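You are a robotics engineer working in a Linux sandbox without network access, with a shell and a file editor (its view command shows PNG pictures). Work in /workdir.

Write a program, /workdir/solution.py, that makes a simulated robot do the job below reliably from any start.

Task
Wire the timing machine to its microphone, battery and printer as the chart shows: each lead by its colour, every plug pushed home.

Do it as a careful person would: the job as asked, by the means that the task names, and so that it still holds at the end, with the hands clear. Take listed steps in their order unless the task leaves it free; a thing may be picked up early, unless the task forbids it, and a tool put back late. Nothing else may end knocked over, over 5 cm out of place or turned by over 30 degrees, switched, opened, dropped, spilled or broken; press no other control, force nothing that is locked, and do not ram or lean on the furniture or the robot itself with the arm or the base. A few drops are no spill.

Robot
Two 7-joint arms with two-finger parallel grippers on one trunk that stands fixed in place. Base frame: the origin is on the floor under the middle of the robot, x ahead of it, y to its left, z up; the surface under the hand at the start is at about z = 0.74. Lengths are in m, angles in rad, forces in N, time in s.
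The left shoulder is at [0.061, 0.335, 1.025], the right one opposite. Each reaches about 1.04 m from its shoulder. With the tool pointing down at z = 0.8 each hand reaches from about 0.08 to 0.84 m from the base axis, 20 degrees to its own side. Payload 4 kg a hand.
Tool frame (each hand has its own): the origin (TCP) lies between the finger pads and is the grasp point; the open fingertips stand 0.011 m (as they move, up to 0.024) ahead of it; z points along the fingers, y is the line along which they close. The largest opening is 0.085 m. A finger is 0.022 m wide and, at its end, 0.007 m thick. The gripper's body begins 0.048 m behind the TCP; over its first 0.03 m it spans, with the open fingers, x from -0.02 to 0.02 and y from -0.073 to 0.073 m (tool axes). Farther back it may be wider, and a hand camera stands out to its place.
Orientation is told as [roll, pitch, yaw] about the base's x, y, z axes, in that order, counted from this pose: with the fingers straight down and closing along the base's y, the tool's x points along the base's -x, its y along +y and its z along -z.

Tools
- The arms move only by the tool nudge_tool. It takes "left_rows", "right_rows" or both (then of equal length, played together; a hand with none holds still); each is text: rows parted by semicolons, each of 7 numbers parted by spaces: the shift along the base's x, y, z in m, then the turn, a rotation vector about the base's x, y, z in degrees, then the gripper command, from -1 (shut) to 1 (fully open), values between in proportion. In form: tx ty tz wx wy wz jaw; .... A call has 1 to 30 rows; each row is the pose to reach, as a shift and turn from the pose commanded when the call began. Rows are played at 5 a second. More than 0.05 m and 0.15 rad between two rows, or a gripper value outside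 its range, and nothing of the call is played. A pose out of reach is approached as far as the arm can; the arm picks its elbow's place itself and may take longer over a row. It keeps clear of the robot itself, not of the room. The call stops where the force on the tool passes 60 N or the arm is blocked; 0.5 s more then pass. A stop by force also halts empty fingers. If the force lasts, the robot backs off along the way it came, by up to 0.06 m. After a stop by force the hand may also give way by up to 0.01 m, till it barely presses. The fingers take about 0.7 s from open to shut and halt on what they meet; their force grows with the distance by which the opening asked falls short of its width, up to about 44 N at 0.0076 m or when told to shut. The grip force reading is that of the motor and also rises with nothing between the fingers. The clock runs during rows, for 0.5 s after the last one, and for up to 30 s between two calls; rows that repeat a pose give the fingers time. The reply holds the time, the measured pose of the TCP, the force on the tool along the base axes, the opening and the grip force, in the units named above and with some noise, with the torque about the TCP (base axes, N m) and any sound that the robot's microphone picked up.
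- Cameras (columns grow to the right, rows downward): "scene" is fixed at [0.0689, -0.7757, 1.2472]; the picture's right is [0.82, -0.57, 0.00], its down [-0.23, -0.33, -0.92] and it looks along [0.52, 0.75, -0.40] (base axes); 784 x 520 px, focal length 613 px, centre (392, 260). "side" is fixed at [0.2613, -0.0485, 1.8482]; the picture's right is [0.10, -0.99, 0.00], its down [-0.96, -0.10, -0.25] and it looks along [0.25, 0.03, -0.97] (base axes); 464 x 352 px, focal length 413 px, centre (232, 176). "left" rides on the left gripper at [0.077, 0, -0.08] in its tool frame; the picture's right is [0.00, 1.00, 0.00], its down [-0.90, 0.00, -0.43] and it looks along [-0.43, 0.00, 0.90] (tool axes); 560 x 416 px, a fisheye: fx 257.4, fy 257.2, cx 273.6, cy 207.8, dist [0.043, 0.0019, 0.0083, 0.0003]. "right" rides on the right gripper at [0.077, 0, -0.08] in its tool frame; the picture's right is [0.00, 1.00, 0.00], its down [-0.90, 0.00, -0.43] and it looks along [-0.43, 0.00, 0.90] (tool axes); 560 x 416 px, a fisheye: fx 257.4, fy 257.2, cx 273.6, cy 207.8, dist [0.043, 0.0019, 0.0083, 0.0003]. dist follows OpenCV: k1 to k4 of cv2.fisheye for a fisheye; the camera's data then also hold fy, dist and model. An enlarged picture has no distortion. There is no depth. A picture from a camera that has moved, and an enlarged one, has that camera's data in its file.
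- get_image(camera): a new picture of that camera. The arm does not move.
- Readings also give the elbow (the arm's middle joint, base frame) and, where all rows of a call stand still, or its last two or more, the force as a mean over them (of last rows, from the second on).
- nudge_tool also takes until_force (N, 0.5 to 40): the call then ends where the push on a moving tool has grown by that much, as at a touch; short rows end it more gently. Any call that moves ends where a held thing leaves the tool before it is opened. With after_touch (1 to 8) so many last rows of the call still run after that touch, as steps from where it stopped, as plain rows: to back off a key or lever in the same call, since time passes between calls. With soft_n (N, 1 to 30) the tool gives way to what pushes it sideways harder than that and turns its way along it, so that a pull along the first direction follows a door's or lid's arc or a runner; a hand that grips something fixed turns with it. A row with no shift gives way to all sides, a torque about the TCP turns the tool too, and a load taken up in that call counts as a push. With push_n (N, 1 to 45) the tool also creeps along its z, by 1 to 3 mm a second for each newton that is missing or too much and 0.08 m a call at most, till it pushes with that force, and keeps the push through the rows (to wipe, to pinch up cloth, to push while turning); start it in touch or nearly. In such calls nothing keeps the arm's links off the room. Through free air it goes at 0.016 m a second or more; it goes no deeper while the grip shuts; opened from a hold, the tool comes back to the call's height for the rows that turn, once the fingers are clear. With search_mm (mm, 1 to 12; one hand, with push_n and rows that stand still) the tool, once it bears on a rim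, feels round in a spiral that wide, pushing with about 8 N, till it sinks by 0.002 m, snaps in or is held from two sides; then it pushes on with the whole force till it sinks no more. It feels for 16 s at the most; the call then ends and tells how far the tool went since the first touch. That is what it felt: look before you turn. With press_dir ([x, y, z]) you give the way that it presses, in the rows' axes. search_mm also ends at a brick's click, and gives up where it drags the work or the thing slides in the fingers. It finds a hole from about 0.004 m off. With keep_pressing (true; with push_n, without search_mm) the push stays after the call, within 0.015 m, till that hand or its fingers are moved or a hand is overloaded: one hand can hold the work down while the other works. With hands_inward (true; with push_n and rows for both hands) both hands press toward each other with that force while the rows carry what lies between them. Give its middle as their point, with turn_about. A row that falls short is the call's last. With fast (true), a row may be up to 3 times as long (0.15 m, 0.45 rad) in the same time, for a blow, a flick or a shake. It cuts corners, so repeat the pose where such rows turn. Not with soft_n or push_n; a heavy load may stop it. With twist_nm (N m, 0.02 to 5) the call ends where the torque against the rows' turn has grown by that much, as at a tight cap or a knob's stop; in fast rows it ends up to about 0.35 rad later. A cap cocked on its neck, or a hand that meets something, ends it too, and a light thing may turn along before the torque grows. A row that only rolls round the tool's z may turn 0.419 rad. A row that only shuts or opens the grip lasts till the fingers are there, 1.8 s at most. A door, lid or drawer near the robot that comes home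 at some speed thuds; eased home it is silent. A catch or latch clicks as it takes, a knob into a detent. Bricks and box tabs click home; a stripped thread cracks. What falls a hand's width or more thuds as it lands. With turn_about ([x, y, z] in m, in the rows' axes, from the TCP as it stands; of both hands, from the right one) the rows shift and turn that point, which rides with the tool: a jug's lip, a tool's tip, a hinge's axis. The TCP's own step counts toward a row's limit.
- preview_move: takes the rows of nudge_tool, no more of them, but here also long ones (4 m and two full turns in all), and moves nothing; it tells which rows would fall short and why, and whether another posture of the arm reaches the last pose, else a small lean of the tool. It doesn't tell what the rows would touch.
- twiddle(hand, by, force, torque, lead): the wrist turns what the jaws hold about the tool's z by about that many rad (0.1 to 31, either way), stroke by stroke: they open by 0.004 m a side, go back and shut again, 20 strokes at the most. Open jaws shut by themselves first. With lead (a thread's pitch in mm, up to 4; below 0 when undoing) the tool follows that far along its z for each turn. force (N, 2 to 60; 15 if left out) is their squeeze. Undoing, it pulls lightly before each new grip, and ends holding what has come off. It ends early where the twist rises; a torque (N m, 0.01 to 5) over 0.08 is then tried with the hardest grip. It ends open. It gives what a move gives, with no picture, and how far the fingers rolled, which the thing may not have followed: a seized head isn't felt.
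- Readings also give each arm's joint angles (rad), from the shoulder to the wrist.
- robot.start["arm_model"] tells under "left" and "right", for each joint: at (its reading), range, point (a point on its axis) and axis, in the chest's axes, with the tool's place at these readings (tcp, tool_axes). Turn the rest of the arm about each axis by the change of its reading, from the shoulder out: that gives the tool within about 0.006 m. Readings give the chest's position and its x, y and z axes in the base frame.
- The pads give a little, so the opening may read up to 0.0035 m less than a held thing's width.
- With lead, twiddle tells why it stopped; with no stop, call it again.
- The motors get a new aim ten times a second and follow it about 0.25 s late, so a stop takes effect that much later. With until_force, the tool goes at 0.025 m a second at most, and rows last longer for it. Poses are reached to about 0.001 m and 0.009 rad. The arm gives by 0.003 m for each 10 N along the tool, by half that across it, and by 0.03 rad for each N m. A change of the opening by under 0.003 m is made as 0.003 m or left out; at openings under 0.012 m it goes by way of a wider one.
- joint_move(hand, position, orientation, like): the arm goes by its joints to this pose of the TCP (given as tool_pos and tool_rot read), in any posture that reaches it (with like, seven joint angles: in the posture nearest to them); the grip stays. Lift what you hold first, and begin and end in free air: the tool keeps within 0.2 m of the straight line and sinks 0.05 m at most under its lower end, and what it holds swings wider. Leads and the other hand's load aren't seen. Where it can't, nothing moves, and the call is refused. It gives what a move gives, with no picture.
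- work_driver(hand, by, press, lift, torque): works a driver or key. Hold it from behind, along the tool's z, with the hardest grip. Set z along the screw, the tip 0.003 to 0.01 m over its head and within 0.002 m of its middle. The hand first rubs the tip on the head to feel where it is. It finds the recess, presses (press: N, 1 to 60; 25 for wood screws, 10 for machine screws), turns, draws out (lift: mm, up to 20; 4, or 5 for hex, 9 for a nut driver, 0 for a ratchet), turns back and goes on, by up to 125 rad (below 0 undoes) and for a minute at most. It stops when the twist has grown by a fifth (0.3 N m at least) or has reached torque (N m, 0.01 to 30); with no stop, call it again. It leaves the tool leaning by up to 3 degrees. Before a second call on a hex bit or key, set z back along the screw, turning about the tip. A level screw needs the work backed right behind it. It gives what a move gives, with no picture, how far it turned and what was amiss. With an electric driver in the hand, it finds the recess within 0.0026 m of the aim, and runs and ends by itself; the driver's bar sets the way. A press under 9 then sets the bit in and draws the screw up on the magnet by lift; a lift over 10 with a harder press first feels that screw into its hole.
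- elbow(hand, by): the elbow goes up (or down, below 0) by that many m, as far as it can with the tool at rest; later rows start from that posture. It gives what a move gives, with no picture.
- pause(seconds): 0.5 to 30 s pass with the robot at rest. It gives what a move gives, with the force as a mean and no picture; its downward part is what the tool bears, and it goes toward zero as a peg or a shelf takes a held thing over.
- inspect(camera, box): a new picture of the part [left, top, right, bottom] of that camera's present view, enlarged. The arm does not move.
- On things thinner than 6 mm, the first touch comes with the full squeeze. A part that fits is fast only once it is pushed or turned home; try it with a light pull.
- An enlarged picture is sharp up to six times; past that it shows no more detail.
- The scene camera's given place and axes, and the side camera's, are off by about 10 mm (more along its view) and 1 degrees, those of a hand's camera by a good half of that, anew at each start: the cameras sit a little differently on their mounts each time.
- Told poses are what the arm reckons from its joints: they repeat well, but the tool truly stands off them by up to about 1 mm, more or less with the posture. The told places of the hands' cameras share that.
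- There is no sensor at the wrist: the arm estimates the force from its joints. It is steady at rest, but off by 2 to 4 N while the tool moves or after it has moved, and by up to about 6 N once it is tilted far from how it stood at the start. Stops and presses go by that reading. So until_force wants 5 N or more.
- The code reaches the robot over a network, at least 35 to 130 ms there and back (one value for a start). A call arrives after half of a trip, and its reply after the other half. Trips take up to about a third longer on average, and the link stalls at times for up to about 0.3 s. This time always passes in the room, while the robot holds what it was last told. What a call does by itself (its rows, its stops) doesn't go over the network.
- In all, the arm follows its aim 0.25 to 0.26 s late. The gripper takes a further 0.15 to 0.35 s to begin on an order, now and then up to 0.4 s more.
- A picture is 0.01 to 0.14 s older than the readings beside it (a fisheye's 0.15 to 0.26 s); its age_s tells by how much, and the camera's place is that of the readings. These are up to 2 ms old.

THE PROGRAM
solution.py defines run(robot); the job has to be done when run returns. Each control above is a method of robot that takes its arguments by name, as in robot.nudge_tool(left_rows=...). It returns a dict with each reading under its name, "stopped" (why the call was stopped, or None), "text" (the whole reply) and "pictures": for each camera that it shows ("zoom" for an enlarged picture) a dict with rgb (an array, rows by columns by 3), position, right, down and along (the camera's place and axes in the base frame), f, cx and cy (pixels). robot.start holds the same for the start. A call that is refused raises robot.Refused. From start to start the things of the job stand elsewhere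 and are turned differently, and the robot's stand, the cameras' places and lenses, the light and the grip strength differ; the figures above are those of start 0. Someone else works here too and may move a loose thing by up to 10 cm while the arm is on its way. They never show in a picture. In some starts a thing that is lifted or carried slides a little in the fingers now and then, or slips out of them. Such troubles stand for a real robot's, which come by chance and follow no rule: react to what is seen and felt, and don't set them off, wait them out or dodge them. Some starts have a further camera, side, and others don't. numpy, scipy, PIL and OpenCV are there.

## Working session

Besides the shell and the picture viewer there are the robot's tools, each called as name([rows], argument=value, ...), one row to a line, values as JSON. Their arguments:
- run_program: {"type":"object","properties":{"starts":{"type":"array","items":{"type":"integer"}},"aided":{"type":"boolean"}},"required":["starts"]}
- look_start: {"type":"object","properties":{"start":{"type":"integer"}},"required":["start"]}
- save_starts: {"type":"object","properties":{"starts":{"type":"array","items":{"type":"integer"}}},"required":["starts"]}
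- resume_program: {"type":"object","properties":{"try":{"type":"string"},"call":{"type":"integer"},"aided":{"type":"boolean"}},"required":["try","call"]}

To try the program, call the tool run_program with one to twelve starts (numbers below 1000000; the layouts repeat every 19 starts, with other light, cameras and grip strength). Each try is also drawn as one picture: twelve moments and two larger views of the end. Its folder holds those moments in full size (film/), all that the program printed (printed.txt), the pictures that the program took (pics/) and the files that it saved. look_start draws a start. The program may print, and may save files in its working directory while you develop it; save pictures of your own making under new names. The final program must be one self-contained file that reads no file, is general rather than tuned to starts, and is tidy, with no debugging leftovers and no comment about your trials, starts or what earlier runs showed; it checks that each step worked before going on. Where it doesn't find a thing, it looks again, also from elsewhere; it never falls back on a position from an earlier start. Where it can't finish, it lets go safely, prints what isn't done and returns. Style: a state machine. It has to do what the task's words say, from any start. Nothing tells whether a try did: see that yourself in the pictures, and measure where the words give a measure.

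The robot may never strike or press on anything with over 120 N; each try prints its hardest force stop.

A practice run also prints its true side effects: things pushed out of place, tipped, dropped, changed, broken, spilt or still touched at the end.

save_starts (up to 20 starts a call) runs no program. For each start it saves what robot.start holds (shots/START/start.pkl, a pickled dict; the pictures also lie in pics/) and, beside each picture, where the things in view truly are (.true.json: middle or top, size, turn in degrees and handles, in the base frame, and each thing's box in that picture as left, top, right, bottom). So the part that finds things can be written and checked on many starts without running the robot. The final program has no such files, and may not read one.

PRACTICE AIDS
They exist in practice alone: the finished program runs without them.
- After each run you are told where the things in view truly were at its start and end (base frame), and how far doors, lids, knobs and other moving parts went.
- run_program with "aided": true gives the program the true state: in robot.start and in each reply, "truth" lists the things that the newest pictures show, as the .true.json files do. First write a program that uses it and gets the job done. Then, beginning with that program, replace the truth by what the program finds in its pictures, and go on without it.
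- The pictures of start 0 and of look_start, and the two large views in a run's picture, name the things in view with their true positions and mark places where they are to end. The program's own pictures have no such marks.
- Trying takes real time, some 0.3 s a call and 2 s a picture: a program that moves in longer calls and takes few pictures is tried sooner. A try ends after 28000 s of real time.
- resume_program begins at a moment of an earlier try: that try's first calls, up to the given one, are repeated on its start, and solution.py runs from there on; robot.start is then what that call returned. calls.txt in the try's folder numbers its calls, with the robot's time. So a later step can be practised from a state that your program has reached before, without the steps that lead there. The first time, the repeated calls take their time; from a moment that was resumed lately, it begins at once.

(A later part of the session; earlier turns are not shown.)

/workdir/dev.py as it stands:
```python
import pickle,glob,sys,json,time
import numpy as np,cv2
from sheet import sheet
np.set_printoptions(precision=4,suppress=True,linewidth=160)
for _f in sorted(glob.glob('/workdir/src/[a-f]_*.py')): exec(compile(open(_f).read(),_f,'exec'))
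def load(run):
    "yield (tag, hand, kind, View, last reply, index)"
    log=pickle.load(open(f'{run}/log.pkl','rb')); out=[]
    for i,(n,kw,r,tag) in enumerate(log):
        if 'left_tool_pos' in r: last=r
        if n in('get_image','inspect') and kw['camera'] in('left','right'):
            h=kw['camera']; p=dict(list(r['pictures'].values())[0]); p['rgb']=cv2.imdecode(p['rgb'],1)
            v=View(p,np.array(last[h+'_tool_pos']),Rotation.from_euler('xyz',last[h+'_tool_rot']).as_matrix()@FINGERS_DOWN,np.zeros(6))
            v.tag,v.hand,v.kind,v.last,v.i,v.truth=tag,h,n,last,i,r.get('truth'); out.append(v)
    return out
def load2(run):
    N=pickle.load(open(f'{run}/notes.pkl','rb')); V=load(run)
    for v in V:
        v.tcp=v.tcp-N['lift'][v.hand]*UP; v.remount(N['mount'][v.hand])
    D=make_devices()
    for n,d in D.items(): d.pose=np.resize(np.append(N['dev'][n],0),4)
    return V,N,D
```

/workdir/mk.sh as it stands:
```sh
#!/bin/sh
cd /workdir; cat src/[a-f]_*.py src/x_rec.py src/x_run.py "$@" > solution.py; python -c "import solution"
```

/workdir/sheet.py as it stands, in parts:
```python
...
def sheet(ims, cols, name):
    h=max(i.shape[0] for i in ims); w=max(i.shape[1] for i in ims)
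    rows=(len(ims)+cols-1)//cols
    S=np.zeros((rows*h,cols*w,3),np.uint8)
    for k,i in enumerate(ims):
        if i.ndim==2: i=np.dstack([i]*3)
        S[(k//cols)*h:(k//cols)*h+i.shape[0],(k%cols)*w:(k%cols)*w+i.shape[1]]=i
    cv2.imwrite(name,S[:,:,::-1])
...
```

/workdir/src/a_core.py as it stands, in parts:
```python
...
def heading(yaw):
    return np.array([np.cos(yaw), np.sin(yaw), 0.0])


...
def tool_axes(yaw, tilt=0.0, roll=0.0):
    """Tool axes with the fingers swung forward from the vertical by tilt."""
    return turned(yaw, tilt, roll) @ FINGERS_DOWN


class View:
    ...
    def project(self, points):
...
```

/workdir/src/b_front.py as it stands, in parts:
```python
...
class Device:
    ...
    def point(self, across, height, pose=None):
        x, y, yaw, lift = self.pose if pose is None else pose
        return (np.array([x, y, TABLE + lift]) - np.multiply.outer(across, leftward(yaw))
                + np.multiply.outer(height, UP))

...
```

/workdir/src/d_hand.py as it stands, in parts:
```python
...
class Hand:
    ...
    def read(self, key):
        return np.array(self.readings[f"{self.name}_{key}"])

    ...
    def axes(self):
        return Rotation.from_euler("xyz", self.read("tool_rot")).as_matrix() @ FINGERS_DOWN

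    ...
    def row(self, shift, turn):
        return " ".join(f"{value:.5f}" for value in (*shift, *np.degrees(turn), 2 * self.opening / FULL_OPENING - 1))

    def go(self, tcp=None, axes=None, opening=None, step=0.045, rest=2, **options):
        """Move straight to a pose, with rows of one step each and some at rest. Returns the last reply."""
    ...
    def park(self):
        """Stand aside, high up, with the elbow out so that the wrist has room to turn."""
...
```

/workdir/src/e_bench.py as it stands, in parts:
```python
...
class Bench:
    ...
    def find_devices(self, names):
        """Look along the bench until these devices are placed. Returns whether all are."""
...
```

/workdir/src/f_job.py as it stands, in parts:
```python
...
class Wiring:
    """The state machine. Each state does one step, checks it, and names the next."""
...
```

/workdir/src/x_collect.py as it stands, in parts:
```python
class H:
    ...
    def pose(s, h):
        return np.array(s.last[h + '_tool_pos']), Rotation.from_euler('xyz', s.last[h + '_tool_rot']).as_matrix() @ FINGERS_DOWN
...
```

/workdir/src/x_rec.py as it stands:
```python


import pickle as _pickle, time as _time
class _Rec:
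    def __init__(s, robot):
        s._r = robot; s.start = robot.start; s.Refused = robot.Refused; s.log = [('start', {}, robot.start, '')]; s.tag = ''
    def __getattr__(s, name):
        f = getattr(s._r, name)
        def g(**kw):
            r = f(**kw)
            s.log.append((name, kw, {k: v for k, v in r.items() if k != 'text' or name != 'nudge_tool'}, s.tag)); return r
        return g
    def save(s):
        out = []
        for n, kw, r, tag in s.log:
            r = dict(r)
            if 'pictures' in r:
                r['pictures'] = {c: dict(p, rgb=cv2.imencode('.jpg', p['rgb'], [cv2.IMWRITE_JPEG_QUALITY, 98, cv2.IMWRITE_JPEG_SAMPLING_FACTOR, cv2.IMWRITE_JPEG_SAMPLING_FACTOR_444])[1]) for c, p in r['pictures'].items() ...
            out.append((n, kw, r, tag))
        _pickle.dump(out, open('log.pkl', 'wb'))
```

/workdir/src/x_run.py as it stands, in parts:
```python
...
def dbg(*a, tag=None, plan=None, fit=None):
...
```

```bash
cd /workdir; awk '$1>=422 && $1<=830' runs/008_start0/dbg.txt | grep -v "  push" | cut -c1-220 | head -90; awk '$1>=2293 && $1<=2317' runs/008_start0/dbg.txt | cut -c1-150
```

```text
422 == CHOOSE white 1 right
422 [(np.float64(4.0), 'yellow', 0), (np.float64(3.0), 'yellow', 1), (np.float64(4.0), 'blue', 0), (np.float64(3.0), 'blue', 1), (np.float64(7.0), 'white', 0), (np.float64(0.0), 'green', 0), (np.float64(0.0), 'green', 1)
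422 == INSPECT green 0 right
425 locate battery 4 [ 0.654 -0.159  0.108  0.   ] [-1.533  1.379 -5.049  0.008] 0.6857 0.1998
427 survey right [ 0.463 -0.248] [('yellow', [0.548, 0.265, 0.524], 0.94, True), ('yellow', [0.597, 0.092, 0.105], 0.76, True), ('blue', [0.575, 0.211, 0.0], 0.9, True), ('blue', [0.556, 0.041, -0.628], 0.87, True), ('wh
428 overhead [ 0.466 -0.245  0.745  0.182  0.004] 0.8030 False
428 == FREE green 0 right
428 free [ 0.466 -0.245  0.745  0.182  0.004] [ 0.511 -0.232  0.745  0.182  0.   ] 15
429 free by [ 0.412 -0.255  0.745] 0.1816 0.0140 0.0000
434 descend [-0.536 -0.178  0.455] [ 1.27 -0.03 -0.45]
435 relay gap 0.003
440 == CHOOSE green 0 right
440 [(np.float64(4.0), 'yellow', 0), (np.float64(3.0), 'yellow', 1), (np.float64(4.0), 'blue', 0), (np.float64(3.0), 'blue', 1), (np.float64(8.5), 'white', 0), (np.float64(1.5), 'green', 0), (np.float64(0.0), 'green', 1)
440 == INSPECT green 1 right
443 NOT LOCATED printer (array([ 6.58105880e-01, -2.93179530e-01, -1.91658826e-01, -5.01518229e-06]), array([[-2.60000000e-02,  5.71000000e-02,  3.78798752e+02,
447 search 0.1200 printer 0.4400 [ 0.624  0.029  0.12  -0.011]
449 search 0.3000 printer 0.0000 None
453 search -0.2000 printer 0.0000 None
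457 search 0.1000 printer 0.4400 [ 0.628  0.03   0.115 -0.011]
459 search 0.2000 printer 0.0000 None
463 search -0.1000 printer 0.0000 None
465 search -0.3600 printer 0.0000 None
469 search 0.2000 printer 0.0000 None
473 search -0.2000 printer 0.0000 None
477 search 0.4600 printer 0.0000 None
479 search -0.0200 printer 0.0000 None
483 NOT LOCATED printer (array([ 6.58438359e-01, -2.93548617e-01, -1.90673880e-01, -2.55845489e-06]), array([[-2.60000000e-02,  5.71000000e-02,  3.78975876e+02,
487 search 0.1200 printer 0.4300 [ 0.623  0.029  0.124 -0.01 ]
489 search 0.3000 printer 0.0000 None
493 search -0.2000 printer 0.0000 None
497 search 0.1000 printer 0.0000 None
499 search 0.2000 printer 0.0000 None
503 search -0.1000 printer 0.0000 None
505 search -0.3600 printer 0.0000 None
509 search 0.2000 printer 0.0000 None
513 search -0.2000 printer 0.0000 None
517 search 0.4600 printer 0.0000 None
519 search -0.0200 printer 0.4600 [ 0.62   0.039  0.125 -0.01 ]
523 NOT LOCATED printer (array([ 6.58210115e-01, -2.93275285e-01, -1.89365219e-01, -7.18294753e-07]), array([[-2.60000000e-02,  5.71000000e-02,  3.95658646e+02,
527 search 0.1200 printer 0.0000 None
529 search 0.3000 printer 0.0000 None
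533 search -0.2000 printer 0.0000 None
537 search 0.1000 printer 0.4400 [ 0.627  0.03   0.12  -0.011]
539 search 0.2000 printer 0.0000 None
543 search -0.1000 printer 0.0000 None
545 search -0.3600 printer 0.0000 None
549 search 0.2000 printer 0.0000 None
553 search -0.2000 printer 0.0000 None
557 search 0.4600 printer 0.0000 None
559 search -0.0200 printer 0.4600 [ 0.619  0.039  0.122 -0.009]
563 NOT LOCATED printer (array([ 6.59516412e-01, -2.93604726e-01, -1.94764277e-01, -6.01365185e-07]), array([[-2.60000000e-02,  5.71000000e-02,  3.60467856e+02,
567 search 0.1200 printer 0.4400 [ 0.624  0.028  0.122 -0.011]
569 search 0.3000 printer 0.0000 None
573 search -0.2000 printer 0.0000 None
577 search 0.1000 printer 0.4400 [ 0.627  0.03   0.118 -0.01 ]
579 search 0.2000 printer 0.0000 None
583 search -0.1000 printer 0.0000 None
585 search -0.3600 printer 0.0000 None
589 search 0.2000 printer 0.0000 None
593 search -0.2000 printer 0.0000 None
597 search 0.4600 printer 0.0000 None
599 search -0.0200 printer 0.0000 None
599 == CHOOSE green 1 right
599 [(np.float64(3.0), 'yellow', 0), (np.float64(3.0), 'yellow', 1), (np.float64(3.0), 'blue', 0), (np.float64(3.0), 'blue', 1), (np.float64(8.5), 'white', 0), (np.float64(2.5), 'green', 0), (np.float64(4.0), 'green', 1)
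599 == INSPECT green 0 right
603 locate battery 4 [ 0.655 -0.159  0.108  0.   ] [ 0.166 -0.209  0.08   0.007] 0.6833 0.2294
605 survey right [ 0.507 -0.235] [('yellow', [0.548, 0.265, 0.524], 0.94, True), ('yellow', [0.597, 0.092, 0.105], 0.76, True), ('blue', [0.575, 0.211, 0.0], 0.9, True), ('blue', [0.556, 0.041, -0.628], 0.87, True), ('wh
606 overhead [ 0.511 -0.231  0.745  0.187  0.005] 0.9242 True
607 == GRASP green 0 right
611 two views [ 0.51  -0.231  0.745  0.187 -0.092] [ -0.512   0.138  -0.482   0.155 -97.114] 0.8333
614 descend [ 0.299 -0.147 -0.56 ] [2.78 2.04 1.53]
616 closed 0.011 [ 0.51  -0.231  0.745  0.19  -0.069] [ 0.132  0.181  0.423  0.238 22.555] 1.0000
616 == CARRY green 0 right
619 carried 0.011 [ 0.422 -0.277 -0.438] [1.81 2.13 1.93]
619 == AIM green 0 right
620 aim plug [ 0.09  -0.113 -0.001  0.821 -0.811] 1.0000 socket [-0.066  0.722  0.027] 0.9338
624 placed [-0.36   0.093 -0.377] [-0.267  0.052 -0.269 -5.948 -0.777]
624 == PUSH green 0 right
637 == RELEASE green 0 right
638 unloaded 10.1 [2.719 0.399 0.61 ]
641 == CHOOSE green 0 right
641 [(np.float64(4.0), 'yellow', 0), (np.float64(3.0), 'yellow', 1), (np.float64(4.0), 'blue', 0), (np.float64(3.0), 'blue', 1), (np.float64(7.0), 'white', 0), (np.float64(0.0), 'green', 1)]
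641 == INSPECT green 1 right
644 NOT LOCATED printer (array([ 6.58020154e-01, -2.93052407e-01, -1.90713330e-01, -5.49813142e-06]), array([[-2.60000000e-02,  5.71000000e-02,  3.80694371e+02,
648 search 0.1200 printer 0.4300 [ 0.624  0.029  0.124 -0.01 ]
650 search 0.3000 printer 0.0000 None
654 search -0.2000 printer 0.0000 None
658 search 0.1000 printer 0.4300 [ 0.627  0.03   0.117 -0.011]
660 search 0.2000 printer 0.0000 None
664 search -0.1000 printer 0.0000 None
2293 placed [-0.468 -0.231  0.172] [-0.472 -0.208  0.177 -1.754 -0.396]
2293 == PUSH blue 1 left
2294   push -1.9 [-0.48  -0.277] [-0.615 -0.283  0.35 ] 
2295   push -0.1 [-0.363 -0.277] [ 1.251 -1.991  0.57 ] 
2296   push 1.4 [-0.312 -0.277] [ 1.532 -2.93   0.44 ] 
2297   push 2.7 [-0.032 -0.477] [-0.389 -1.983 -0.07 ] 
2298   push 3.8 [-0.328 -1.224] [ 1.873 -0.381  0.8  ] 
2299   push 4.5 [-0.135 -1.016] [ 4.779 -1.441  1.87 ] 
2300   push 5.1 [-0.135 -0.962] [ 6.687 -1.24   2.26 ] 
2301   push 6.3 [-0.229 -1.062] [ 6.823 -2.621  1.29 ] 
2302   push 6.4 [-0.364 -1.085] [ 8.609 -2.552  0.9  ] 
2303   push 8.6 [-0.197 -1.016] [ 6.309 -2.607 -0.24 ] 
2304   push 8.6 [-0.158 -1.031] [ 9.074 -4.089 -0.09 ] 
2305   push 9.3 [-0.075 -0.885] [10.92  -5.854 -1.98 ] 
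2306   push 9.3 [-0.114 -0.877] [12.753 -5.682 -2.35 ] 
2307   push 10.1 [-0.09  -0.877] [14.189 -6.619 -2.61 ] 
2308   push 10.2 [-0.096 -0.799] [17.108 -7.964 -3.52 ] 
2309   push 14.3 [-1.168 -0.777] [13.509 -4.418 -0.96 ] 
2310   push 14.3 [-1.013 -0.8  ] [16.721 -5.285 -1.78 ] 
2311   push 18.9 [-1.566 -0.885] [12.308 -4.817 -0.17 ] 
2312   push 19.8 [-1.676 -0.977] [12.005 -4.199  0.56 ] snap
2313   push 19.9 [-1.613 -0.977] [14.584 -6.127 -1.73 ] 
2313 == RELEASE blue 1 left
2314 unloaded 20.0 [ 5.297 -1.983  2.71 ]
2317 == CHOOSE blue 1 left
2317 [(np.float64(15.0), 'yellow', 0), (np.float64(15.0), 'yellow', 1), (np.float64(12.0), 'blue', 0), (np.float64(15.0), 'white', 0), (np.float64(16.
2317 == INSPECT blue 0 left
```

View /workdir/start0/pics/000_scene.png

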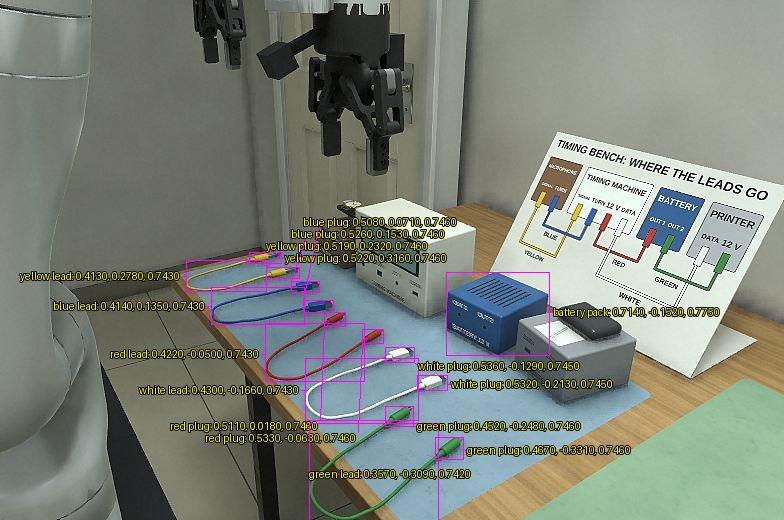

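```bash
cd /workdir; cat > t14.py <<'E'
from dev import *
for s in range(19):
    T={}
    for f in glob.glob(f'shots/{s}/pics/*.true.json'):
        j=json.load(open(f))
        for t in (j if isinstance(j,list) else j.get('things',j)):
            if 'plug' not in t['name'] and 'lead' not in t['name']: T[t['name']]=t
    if s==0:
        for t in T.values(): print(t)
    print(s,'; '.join(f"{n[:8]} {t.get('middle',t.get('top'))[0]:.3f} {t.get('middle',t.get('top'))[1]:.3f} {t.get('turn',t.get('turn_deg'))}" for n,t in sorted(T.items(),key=lambda kv:-kv[1].get('middle',kv[1].get('top'))[1])))
V=load('runs/008_start0')
for v in V:
    if v.i in(95,207): print(v.i,[t for t in v.truth if 'yellow plug' in t['name']])
E
python t14.py; cat sheet.py; sed -n 1,3p runs/008_start0/calls.txt | cut -c1-200; python -c "
import pickle;s=pickle.load(open('shots/0/start.pkl','rb'));import json;print(s['arm_model']['left'])"
```

```text
{'name': 'battery pack', 'centre': [0.714, -0.152, 0.775], 'size': [0.112, 0.12, 0.07], 'yaw': -84.0, 'tilt': 0, 'foot_top_z': [0.74, 0.81], 'box': [97, 231, 154, 287]}
import pickle, numpy as np, cv2, sys
def sheet(ims, cols, name):
    h=max(i.shape[0] for i in ims); w=max(i.shape[1] for i in ims)
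    rows=(len(ims)+cols-1)//cols
    S=np.zeros((rows*h,cols*w,3),np.uint8)
    for k,i in enumerate(ims):
        if i.ndim==2: i=np.dstack([i]*3)
        S[(k//cols)*h:(k//cols)*h+i.shape[0],(k%cols)*w:(k%cols)*w+i.shape[1]]=i
    cv2.imwrite(name,S[:,:,::-1])
if __name__=='__main__':
    d=pickle.load(open('shots/0/start.pkl','rb'))
    for k,v in d.items():
        if k=='pictures':
            for c,p in v.items(): print(c,{a:(b if a!='rgb' else b.shape) for a,b in p.items()})
        else: print(k,repr(v))
    D=[pickle.load(open(f'shots/{i}/start.pkl','rb')) for i in range(19)]
    for g in range(4):
        ims=[]
        for i in range(g*6,min(19,g*6+6)):
            im=D[i]['pictures']['scene']['rgb'].copy(); cv2.putText(im,str(i),(10,30),0,1,(255,0,0),2); ims.append(im)
        sheet(ims,2,f'v/scene{g}.png')
    for i,d in enumerate(D):
        print(i,list(d['pictures']),d['left_tool_pos'],d['right_tool_pos'],d['chest position'] if 'chest position' in d else None, d['pictures']['scene']['position'], d['pictures']['scene']['f'],d['pictures']['scene']['rgb'].shape,d['pictures']['left']['f'],d['pictures']['left']['rgb'].shape)
1 3.4 s nudge_tool
2 6.2 s joint_move
3 8.0 s nudge_tool
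{'at': [0.11257, 0.20001, -0.34872, 1.31441, 0.06702, 1.63747, 2.69339], 'range': [[-3.05433, 3.05433], [-2.19911, 2.19911], [-3.05433, 3.05433], [0.03491, 2.53073], [-3.05433, 3.05433], [-2.04204, 2.04204], [-3.05433, 3.05433]], 'point': [[0.06, 0.33, -0.1284], [0.0606, 0.3353, 0.0], [0.1028, 0.337, 0.2062], [0.1416, 0.3266, 0.4128], [0.326, 0.2304, 0.4274], [0.4211, 0.1843, 0.4346], [0.4211, 0.1838, 0.2671]], 'axis': [[0.0, 0.0, -1.0], [0.1123, 0.9937, 0.0], [0.1974, -0.0223, 0.9801], [0.4382, 0.8963, -0.0679], [0.8983, -0.4341, 0.0679], [0.4351, 0.9004, -0.0011], [0.0007, -0.0015, -1.0]], 'slides': [False, False, False, False, False, False, False], 'tcp': [0.4212, 0.1836, 0.1251], 'tool_axes': [[-1.0, 0.0019, -0.0007], [0.0019, 1.0, -0.0015], [0.0007, -0.0015, -1.0]]}Traceback (most recent call last):
  File "/workdir/t14.py", line 10, in <module>
    print(s,'; '.join(f"{n[:8]} {t.get('middle',t.get('top'))[0]:.3f} {t.get('middle',t.get('top'))[1]:.3f} {t.get('turn',t.get('turn_deg'))}" for n,t in sorted(T.items(),key=lambda kv:-kv[1].get('middle',kv[1].get('top'))[1])))
                                                                                                                                                          ~~~~~~^^^^^^^^^^^^^^^^^^^^^^^^^^^^^^^^^^^^^^^^^^^^^^^^^^^^^^^^^^^^^^^^^^
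  File "/workdir/t14.py", line 10, in <lambda>
    print(s,'; '.join(f"{n[:8]} {t.get('middle',t.get('top'))[0]:.3f} {t.get('middle',t.get('top'))[1]:.3f} {t.get('turn',t.get('turn_deg'))}" for n,t in sorted(T.items(),key=lambda kv:-kv[1].get('middle',kv[1].get('top'))[1])))
                                                                                                                                                                                          ~~~~~~~~~~~~~~~~~~~~~~~~~~~~~~~~~~~~^^^
TypeError: 'NoneType' object is not subscriptable
```

```bash
cd /workdir; cat > t14.py <<'E'
from dev import *
for s in range(19):
    T={}
    for f in glob.glob(f'shots/{s}/pics/*.true.json'):
        j=json.load(open(f))
        for t in (j if isinstance(j,list) else j.get('things',j)):
            if 'plug' not in t['name'] and 'lead' not in t['name']: T[t['name']]=t
    print(s,'; '.join(f"{n[:8]} {t['centre']} {t['yaw']}" for n,t in sorted(T.items(),key=lambda kv:-kv[1]['centre'][1])))
V=load('runs/008_start0')
for v in V:
    if v.i in(81,82,95,207,190,191,192): print(v.i,[t for t in v.truth if 'yellow plug' in t['name']])
print(set(t['name'] for v in V for t in v.truth or []))
E
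python t14.py; cat t5.py | head -30; cat src/x_collect.py; cat viz.py
```

```text
0 battery  [0.714, -0.152, 0.775] -84.0
1 micropho [0.615, 0.337, 0.797] -92.0
2 micropho [0.546, 0.37, 0.797] -94.0
3 strip pr [0.667, -0.138, 0.787] -96.0
4 battery  [0.627, -0.041, 0.775] -90.0
5 battery  [0.681, -0.053, 0.775] -92.0
6 battery  [0.587, -0.201, 0.775] -96.0
7 micropho [0.57, 0.385, 0.797] -80.0
8 battery  [0.585, -0.198, 0.775] -90.0
9 timing m [0.754, 0.036, 0.811] -96.0
10 battery  [0.627, -0.144, 0.775] -84.0
11 timing m [0.612, 0.132, 0.811] -95.0
12 timing m [0.632, 0.102, 0.811] -87.0
13 timing m [0.69, 0.145, 0.811] -80.0
14 battery  [0.696, -0.105, 0.775] -92.0
15 micropho [0.609, 0.335, 0.797] -95.0
16 micropho [0.724, 0.291, 0.797] -76.0
17 battery  [0.561, -0.094, 0.775] -86.0
18 timing m [0.657, 0.143, 0.811] -85.0
81 [{'name': 'yellow plug', 'centre': [0.522, 0.316, 0.746], 'size': [0.013, 0.013, 0.068], 'yaw': -92.0, 'tilt': 90, 'foot_top_z': [0.74, 0.753]}, {'name': 'yellow plug', 'centre': [0.519, 0.232, 0.746], 'size': [0.013, 0.013, 0.068], 'yaw': -92.0, 'tilt': 90, 'foot_top_z': [0.74, 0.753]}]
95 [{'name': 'yellow plug', 'centre': [0.523, 0.318, 0.746], 'size': [0.013, 0.013, 0.068], 'yaw': -42.0, 'tilt': 90, 'foot_top_z': [0.74, 0.753]}, {'name': 'yellow plug', 'centre': [0.575, 0.11, 0.78], 'size': [0.013, 0.013, 0.068], 'yaw': -87.0, 'tilt': 91, 'foot_top_z': [0.773, 0.788]}]
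190 [{'name': 'yellow plug', 'centre': [0.524, 0.313, 0.746], 'size': [0.013, 0.013, 0.068], 'yaw': -36.0, 'tilt': 90, 'foot_top_z': [0.74, 0.753]}, {'name': 'yellow plug', 'centre': [0.582, 0.109, 0.78], 'size': [0.013, 0.013, 0.068], 'yaw': -83.0, 'tilt': 90, 'foot_top_z': [0.773, 0.787]}]
192 [{'name': 'yellow plug', 'centre': [0.524, 0.313, 0.746], 'size': [0.013, 0.013, 0.068], 'yaw': -36.0, 'tilt': 90, 'foot_top_z': [0.74, 0.753]}, {'name': 'yellow plug', 'centre': [0.582, 0.109, 0.78], 'size': [0.013, 0.013, 0.068], 'yaw': -83.0, 'tilt': 90, 'foot_top_z': [0.773, 0.787]}]
207 [{'name': 'yellow plug', 'centre': [0.576, 0.267, 0.78], 'size': [0.013, 0.013, 0.068], 'yaw': -92.0, 'tilt': 94, 'foot_top_z': [0.771, 0.789]}, {'name': 'yellow plug', 'centre': [0.582, 0.109, 0.78], 'size': [0.013, 0.013, 0.068], 'yaw': -83.0, 'tilt': 90, 'foot_top_z': [0.773, 0.787]}]
{'white lead', 'microphone stand', 'yellow lead', 'white plug', 'strip printer', 'blue lead', 'red lead', 'battery pack', 'green plug', 'blue plug', 'red plug', 'timing machine', 'yellow plug', 'green lead'}
from dev import *
devs=make_devices()
for s in range(1,10):
    V=[v for v in load(f'runs/005_start{s}') if v.tag=='survey' and v.kind=='inspect']
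    t=time.time()
    for n,d in devs.items():
        o=[]
        for v in V:
            sc,p=d.search(v)
            o.append('%.2f '%sc+('%.3f %6.3f %3.0f %4.1f'%(*p[:2],np.degrees(p[2]),p[3]*1000) if p is not None else ' '*21))
        print(s,n[:4],' | '.join(o))
print(time.time()-t)


class H:
    def __init__(s, robot):
        s.r = robot; s.last = robot.start; s.jaw = {'left': 1, 'right': 1}
    def pose(s, h):
        return np.array(s.last[h + '_tool_pos']), Rotation.from_euler('xyz', s.last[h + '_tool_rot']).as_matrix() @ FINGERS_DOWN
    def move(s, h, p=None, R=None, jaw=None, step=0.045, hold=2, d=None, **kw):
        p0, Ra = s.pose(h)
        if d is None: d = np.zeros(3) if p is None else np.array(p) - p0
        d = np.array(d, float)
        w = np.zeros(3) if R is None else Rotation.from_matrix(R @ Ra.T).as_rotvec()
        if jaw is not None: s.jaw[h] = jaw
        n = int(max(1, np.ceil(np.linalg.norm(d) / step), np.ceil(np.linalg.norm(w) / 0.13)))
        fr = list(np.arange(1, n + 1) / n) + [1] * hold
        rows = ';'.join(' '.join('%.5f' % v for v in [*(d * f), *np.degrees(w * f), s.jaw[h]]) for f in fr)
        s.last = s.r.nudge_tool(**{h + '_rows': rows}, **kw)
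        if s.last['stopped']: print(s.last['stopped'])
        return s.last
    def zoom(s, h, pts):
        v = View(s.r.start['pictures'][h], *s.pose(h), np.zeros(6)); uv = v.project(pts)
        return s.r.inspect(camera=h, box=[int(a) for a in (*np.maximum(uv.min(0), 0), *np.minimum(uv.max(0), [559, 415]))])
from dev import *
COL={'yellow':(255,255,0),'blue':(0,0,255),'red':(255,0,0),'white':(255,255,255),'green':(0,255,0)}
def draw_plan(P,leads,raw=False):
    im=np.zeros_like(P.rgb); im[P.seen]=(50,40,30); im[P.seen&P.table]=(120,90,60); im[P.mat]=(90,110,130)
    for c,m in P.colours.items(): im[m]=COL[c]
    if raw: im=P.rgb
    n=im.shape[0]-1; im=im[::-1,::-1].copy()
    px=lambda p:(n-P.cells(p)[...,::-1]).round().astype(int)
    for L in leads:
        for sc,p in P.plugs[L.colour]:
            a,b=px(placed(np.array([[-0.028,0,0],[0,0,0]]),p))
            cv2.arrowedLine(im,tuple(a),tuple(b),(255,0,255),1); cv2.putText(im,'%s%.2f%s'%(L.colour[0],sc,'' if P.is_free(L,p) else 'X'),tuple(b),0,0.45,(0,255,255),1)
            for q,y in P.holds_on(L,p): cv2.circle(im,tuple(px(q)),1,(0,0,0),-1)
    return im
def draw_fit(v,L,p,held=False,im=None):
    im=v.rgb.copy() if im is None else im
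    pts,nor,found,n=L.edges(v,p,0.0007,held)
    for u in v.project(placed(L.rim(v,p)[0],p)): cv2.circle(im,tuple((u*16).round().astype(int)),12,(255,0,255),-1,cv2.LINE_AA,4)
    for u in found: cv2.circle(im,tuple((u*16).round().astype(int)),12,(0,255,255),-1,cv2.LINE_AA,4)
    return im
```

```bash
cd /workdir; cat > t15.py <<'E'
from dev import *
V=load('runs/008_start0')
print([(v.i,v.hand,v.rgb.shape) for v in V[:30]])
ims=[cv2.resize(v.rgb,None,fx=760/v.rgb.shape[1],fy=760/v.rgb.shape[1]) for v in V[:4]]
sheet(ims,2,'v/a.png')
E
python t15.py; ls runs/005_start2/pics | head -30; ls runs/008_start0/film
```

```text
[(6, 'left', (560, 560, 3)), (8, 'left', (560, 560, 3)), (12, 'right', (560, 560, 3)), (15, 'right', (560, 560, 3)), (18, 'right', (560, 560, 3)), (21, 'right', (560, 560, 3)), (24, 'right', (560, 560, 3)), (27, 'right', (560, 560, 3)), (30, 'right', (560, 560, 3)), (33, 'right', (560, 560, 3)), (36, 'right', (560, 560, 3)), (38, 'right', (560, 560, 3)), (40, 'right', (560, 560, 3)), (45, 'left', (560, 560, 3)), (48, 'left', (560, 560, 3)), (51, 'left', (560, 560, 3)), (54, 'left', (560, 560, 3)), (57, 'left', (560, 560, 3)), (60, 'left', (560, 560, 3)), (63, 'left', (560, 560, 3)), (66, 'left', (560, 560, 3)), (68, 'left', (560, 560, 3)), (70, 'left', (560, 560, 3)), (72, 'left', (560, 560, 3)), (76, 'right', (560, 560, 3)), (78, 'right', (560, 560, 3)), (80, 'right', (560, 560, 3)), (81, 'right', (560, 560, 3)), (86, 'right', (560, 560, 3)), (91, 'right', (560, 560, 3))]
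000_left.json
000_left.png
000_right.json
000_right.png
000_scene.json
000_scene.png
000_side.json
000_side.png
004_left.json
004_left.png
005_zoom.json
005_zoom.png
007_left.json
007_left.png
008_zoom.json
008_zoom.png
010_left.json
010_left.png
011_zoom.json
011_zoom.png
013_zoom.json
013_zoom.png
014_zoom.json
014_zoom.png
016_left.json
016_left.png
017_zoom.json
017_zoom.png
018_zoom.json
018_zoom.png
00_0s.png
01_103s.png
02_268s.png
03_695s.png
04_1060s.png
05_1617s.png
06_2325s.png
07_2857s.png
08_3514s.png
09_4549s.png
10_5590s.png
11_6554s.png
```

View /workdir/v/a.png

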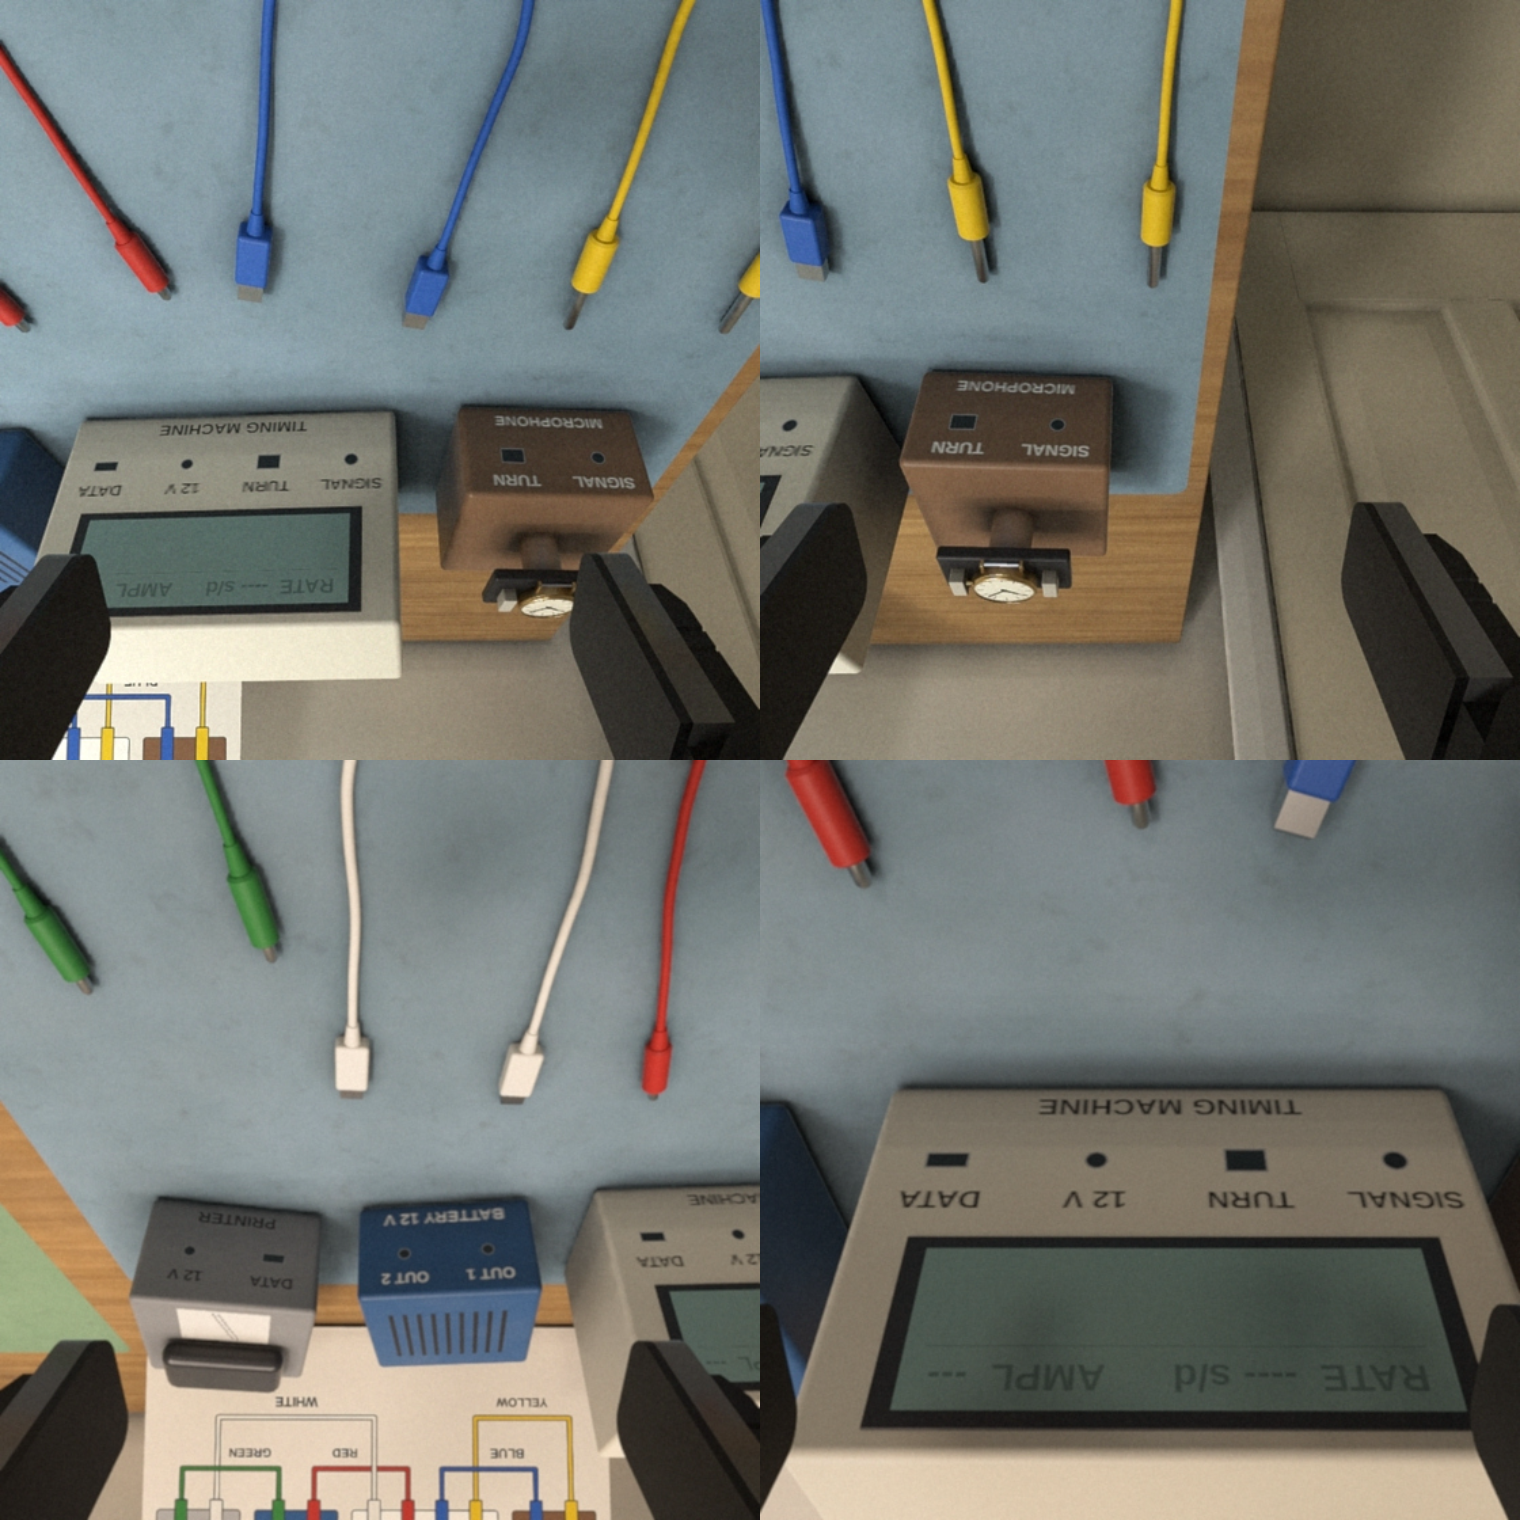

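```bash
cd /workdir; cat > t15.py <<'E'
from dev import *
V,N,D=load2('runs/008_start0')
import re
for l in open('runs/008_start0/dbg.txt'):
    if int(l.split()[0])>70: break
    if 'locate' in l or 'search' in l: print(l[:150].rstrip())
E
python t15.py; ls runs/00[2-7]*/pics | grep -c zoom; python - <<'E'
import sys; sys.path.insert(0,'/workdir')
from dev import *
ims=[]
for s in range(19):
    d=pickle.load(open(f'shots/{s}/start.pkl','rb'))
    if 'side' in d['pictures']:
        p=d['pictures']['side']; print(s,p['position'],p['f'],p['rgb'].shape)
E
```

```text
6 search 0.1200 microphone 0.9700 [ 0.622  0.226 -0.052 -0.003]
6 search 0.1200 timing machine 0.9600 [ 0.625  0.028  0.051 -0.001]
6 search 0.1200 battery 0.0000 None
6 search 0.1200 printer 0.0000 None
8 search 0.3000 battery 0.0000 None
8 search 0.3000 printer 0.0000 None
12 search -0.2000 battery 0.9300 [ 0.646 -0.159  0.109  0.007]
12 search -0.2000 printer 0.9500 [ 0.65  -0.294 -0.195  0.006]
38 locate battery 5 [ 0.654 -0.159  0.111 -0.   ] [ 8.016  0.775  1.782 -0.024] 0.9433 0.2984
40 locate printer 5 [ 0.658 -0.293 -0.188 -0.   ] [ 7.801  1.085  6.981 -0.003] 0.9709 0.1421
68 locate microphone 5 [ 0.628  0.235 -0.049  0.   ] [5.58  9.519 2.906 0.004] 0.9787 0.1901
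598
0 [ 0.2613 -0.0485  1.8482] 413.0 (352, 464, 3)
1 [0.3916 0.1813 1.8531] 319.5 (352, 464, 3)
2 [0.2195 0.1032 1.8455] 381.1 (352, 464, 3)
3 [0.4334 0.3238 1.8312] 334.6 (352, 464, 3)
4 [0.2865 0.0818 1.8228] 374.3 (352, 464, 3)
5 [0.4991 0.195  1.8754] 396.9 (352, 464, 3)
6 [ 0.0826 -0.0478  1.8262] 390.9 (352, 464, 3)
7 [0.266  0.1346 1.8905] 361.9 (352, 464, 3)
8 [0.5134 0.1978 1.8097] 386.1 (352, 464, 3)
9 [ 0.4286 -0.0759  1.8177] 394.5 (352, 464, 3)
10 [0.054  0.0075 2.1385] 483.6 (352, 464, 3)
11 [0.3149 0.1135 1.8666] 361.4 (352, 464, 3)
12 [ 0.0884 -0.0798  1.8138] 419.7 (352, 464, 3)
13 [ 0.6104 -0.3381  2.1646] 483.6 (352, 464, 3)
14 [0.5724 0.2027 1.8392] 362.9 (352, 464, 3)
15 [0.1686 0.3385 1.8356] 383.4 (352, 464, 3)
16 [ 0.3975 -0.0108  1.8598] 395.9 (352, 464, 3)
17 [0.5002 0.2246 1.8295] 438.8 (352, 464, 3)
18 [0.1374 0.1558 1.8301] 392.4 (352, 464, 3)
```

```bash
cd /workdir; cat > t15.py <<'E'
from dev import *
V,N,D=load2('runs/008_start0')
D['microphone'].pose=np.array([0.628,0.235,-0.049,0]); D['printer'].pose=np.array([0.658,-0.293,-0.188,0])
def box(im,v,d,u,s,z,col):
    c=np.array([[d.point(a,h)+b*heading(d.pose[2]) for a in u for b in s] for h in z]).reshape(-1,3); p=v.project(c)*k
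    for i in range(8):
        for j in (1,2,4):
            if not i&j: cv2.line(im,tuple((p[i]*16).astype(int)),tuple((p[i|j]*16).astype(int)),col,1,cv2.LINE_AA,4)
ims=[];k=2.5
for i,n in((6,'microphone'),(8,'microphone'),(70,'microphone'),(12,'printer'),(40,'printer'),(76,'printer')):
    v=[v for v in V if v.i==i][0]; d=D[n]; im=cv2.resize(v.rgb,None,fx=k,fy=k,interpolation=cv2.INTER_CUBIC)
    if n=='microphone':
        box(im,v,d,(-.056,.056),(0,.112),(0,.07),(0,255,0)); box(im,v,d,(-.033,.033),(.04,.08),(.096,.102),(255,0,255))
    else:
        box(im,v,d,(-.056,.056),(0,.12),(0,.07),(0,255,0)); box(im,v,d,(-.04,.04),(.06,.11),(.07,.094),(255,0,255))
    c=(v.project(d.point(0.0,0.07)+0.04*heading(d.pose[2]))*k).astype(int)
    im=np.pad(im,((300,300),(300,300),(0,0)))[c[1]+50:c[1]+550,c[0]+50:c[0]+550]
    ims.append(im[::-1,::-1])
sheet(ims,3,'v/a.png')
E
python t15.py
```

```text
(no output)
```

View /workdir/v/a.png

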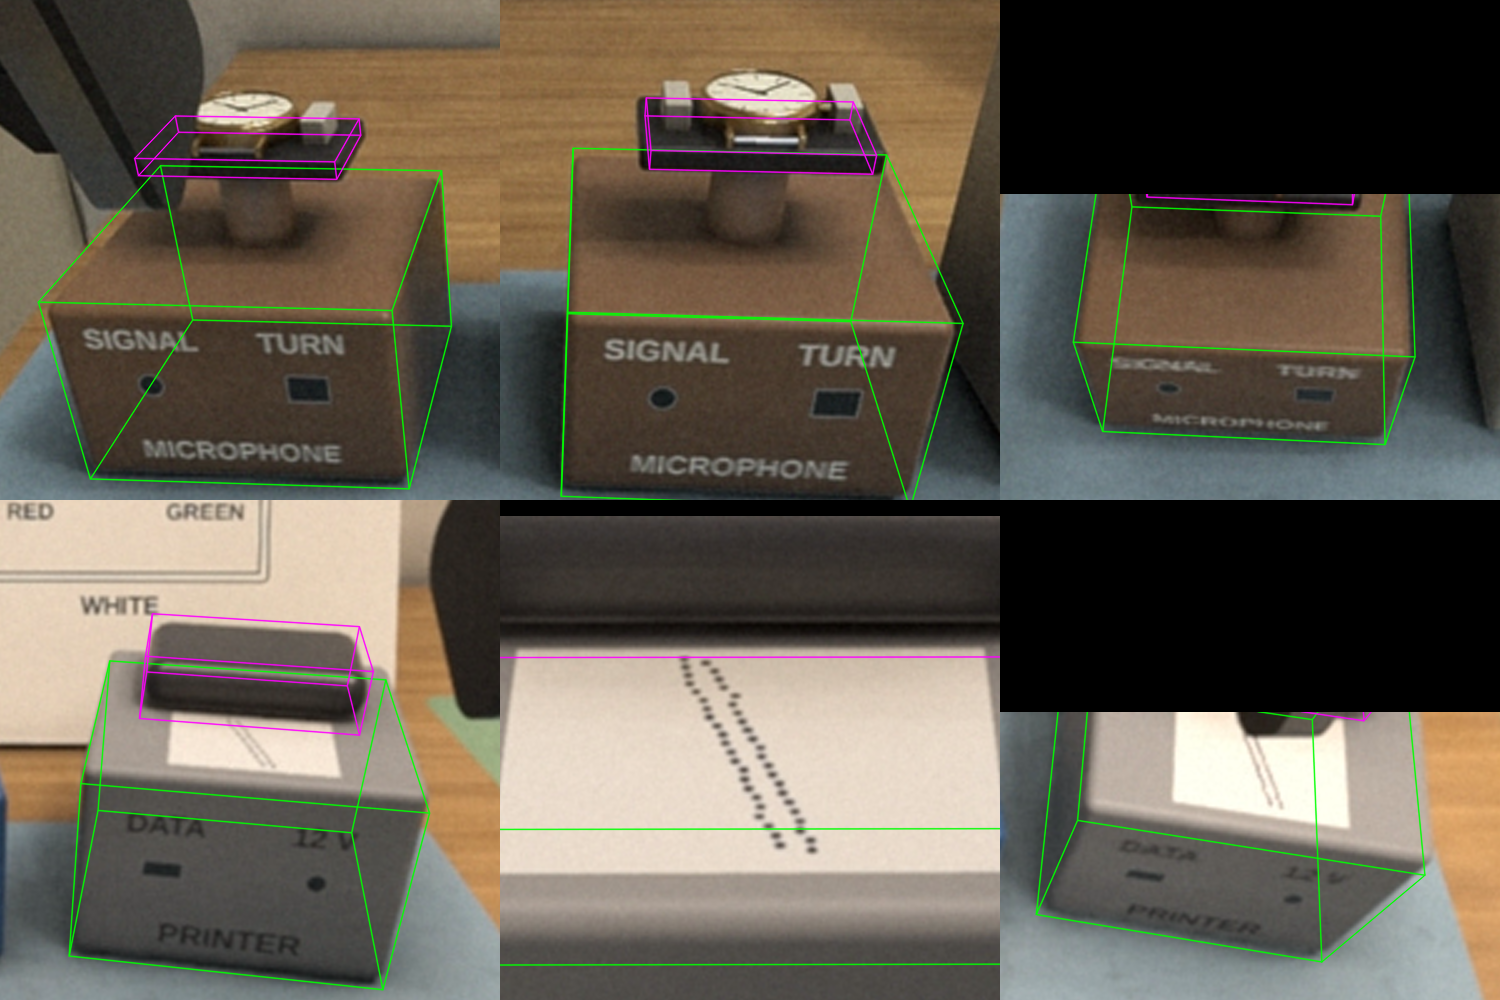

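```bash
cd /workdir; cat > /tmp/e1.py <<'E'


def _job(s):
    b = s.bench; robot = b.hands[0].robot
    for hand in b.hands: hand.park()
    ok = b.find_devices(list(b.devices))
    print('LAYOUT', ok, [None if d.pose is None else d.pose[:3].round(3).tolist() for d in b.devices.values()])
    L, R = b.hands
    for hand in b.hands: hand.park()
    L.go(np.array([0.55, 0.10, 1.0]), tool_axes(0, 0.35), opening=0.0)
    R.go(np.array([0.55, -0.2, 1.0]), tool_axes(0, 0.35), opening=0.0)
    def prev(poses):
        rows = ";".join(R.row(tcp - R.tcp, Rotation.from_matrix(axes @ R.axes.T).as_rotvec()) for tcp, axes in poses)
        dbg(robot.preview_move(right_rows=rows)['text'])
    dbg(L.read('elbow'), R.read('elbow'), L.read('joint angles'), R.read('joint angles'))
    prev([(np.array([0.55, y, 1.0]), tool_axes(0, 0.35)) for y in np.arange(-0.14, 0.05, 0.01)])
    prev([(np.array([0.55, y, 1.0]), tool_axes(0, 0.35, 0.6)) for y in np.arange(-0.14, 0.1, 0.01)])
    prev([(np.array([0.75, -0.2, 1.0]), tool_axes(0, 0.35, 0.6))] + [(np.array([0.75, y, 1.0]), tool_axes(0, 0.35, 0.6)) for y in np.arange(0.0, 0.25, 0.01)])
Wiring.run = _job
E
./mk.sh /tmp/e1.py
```

```text
(no output)
```

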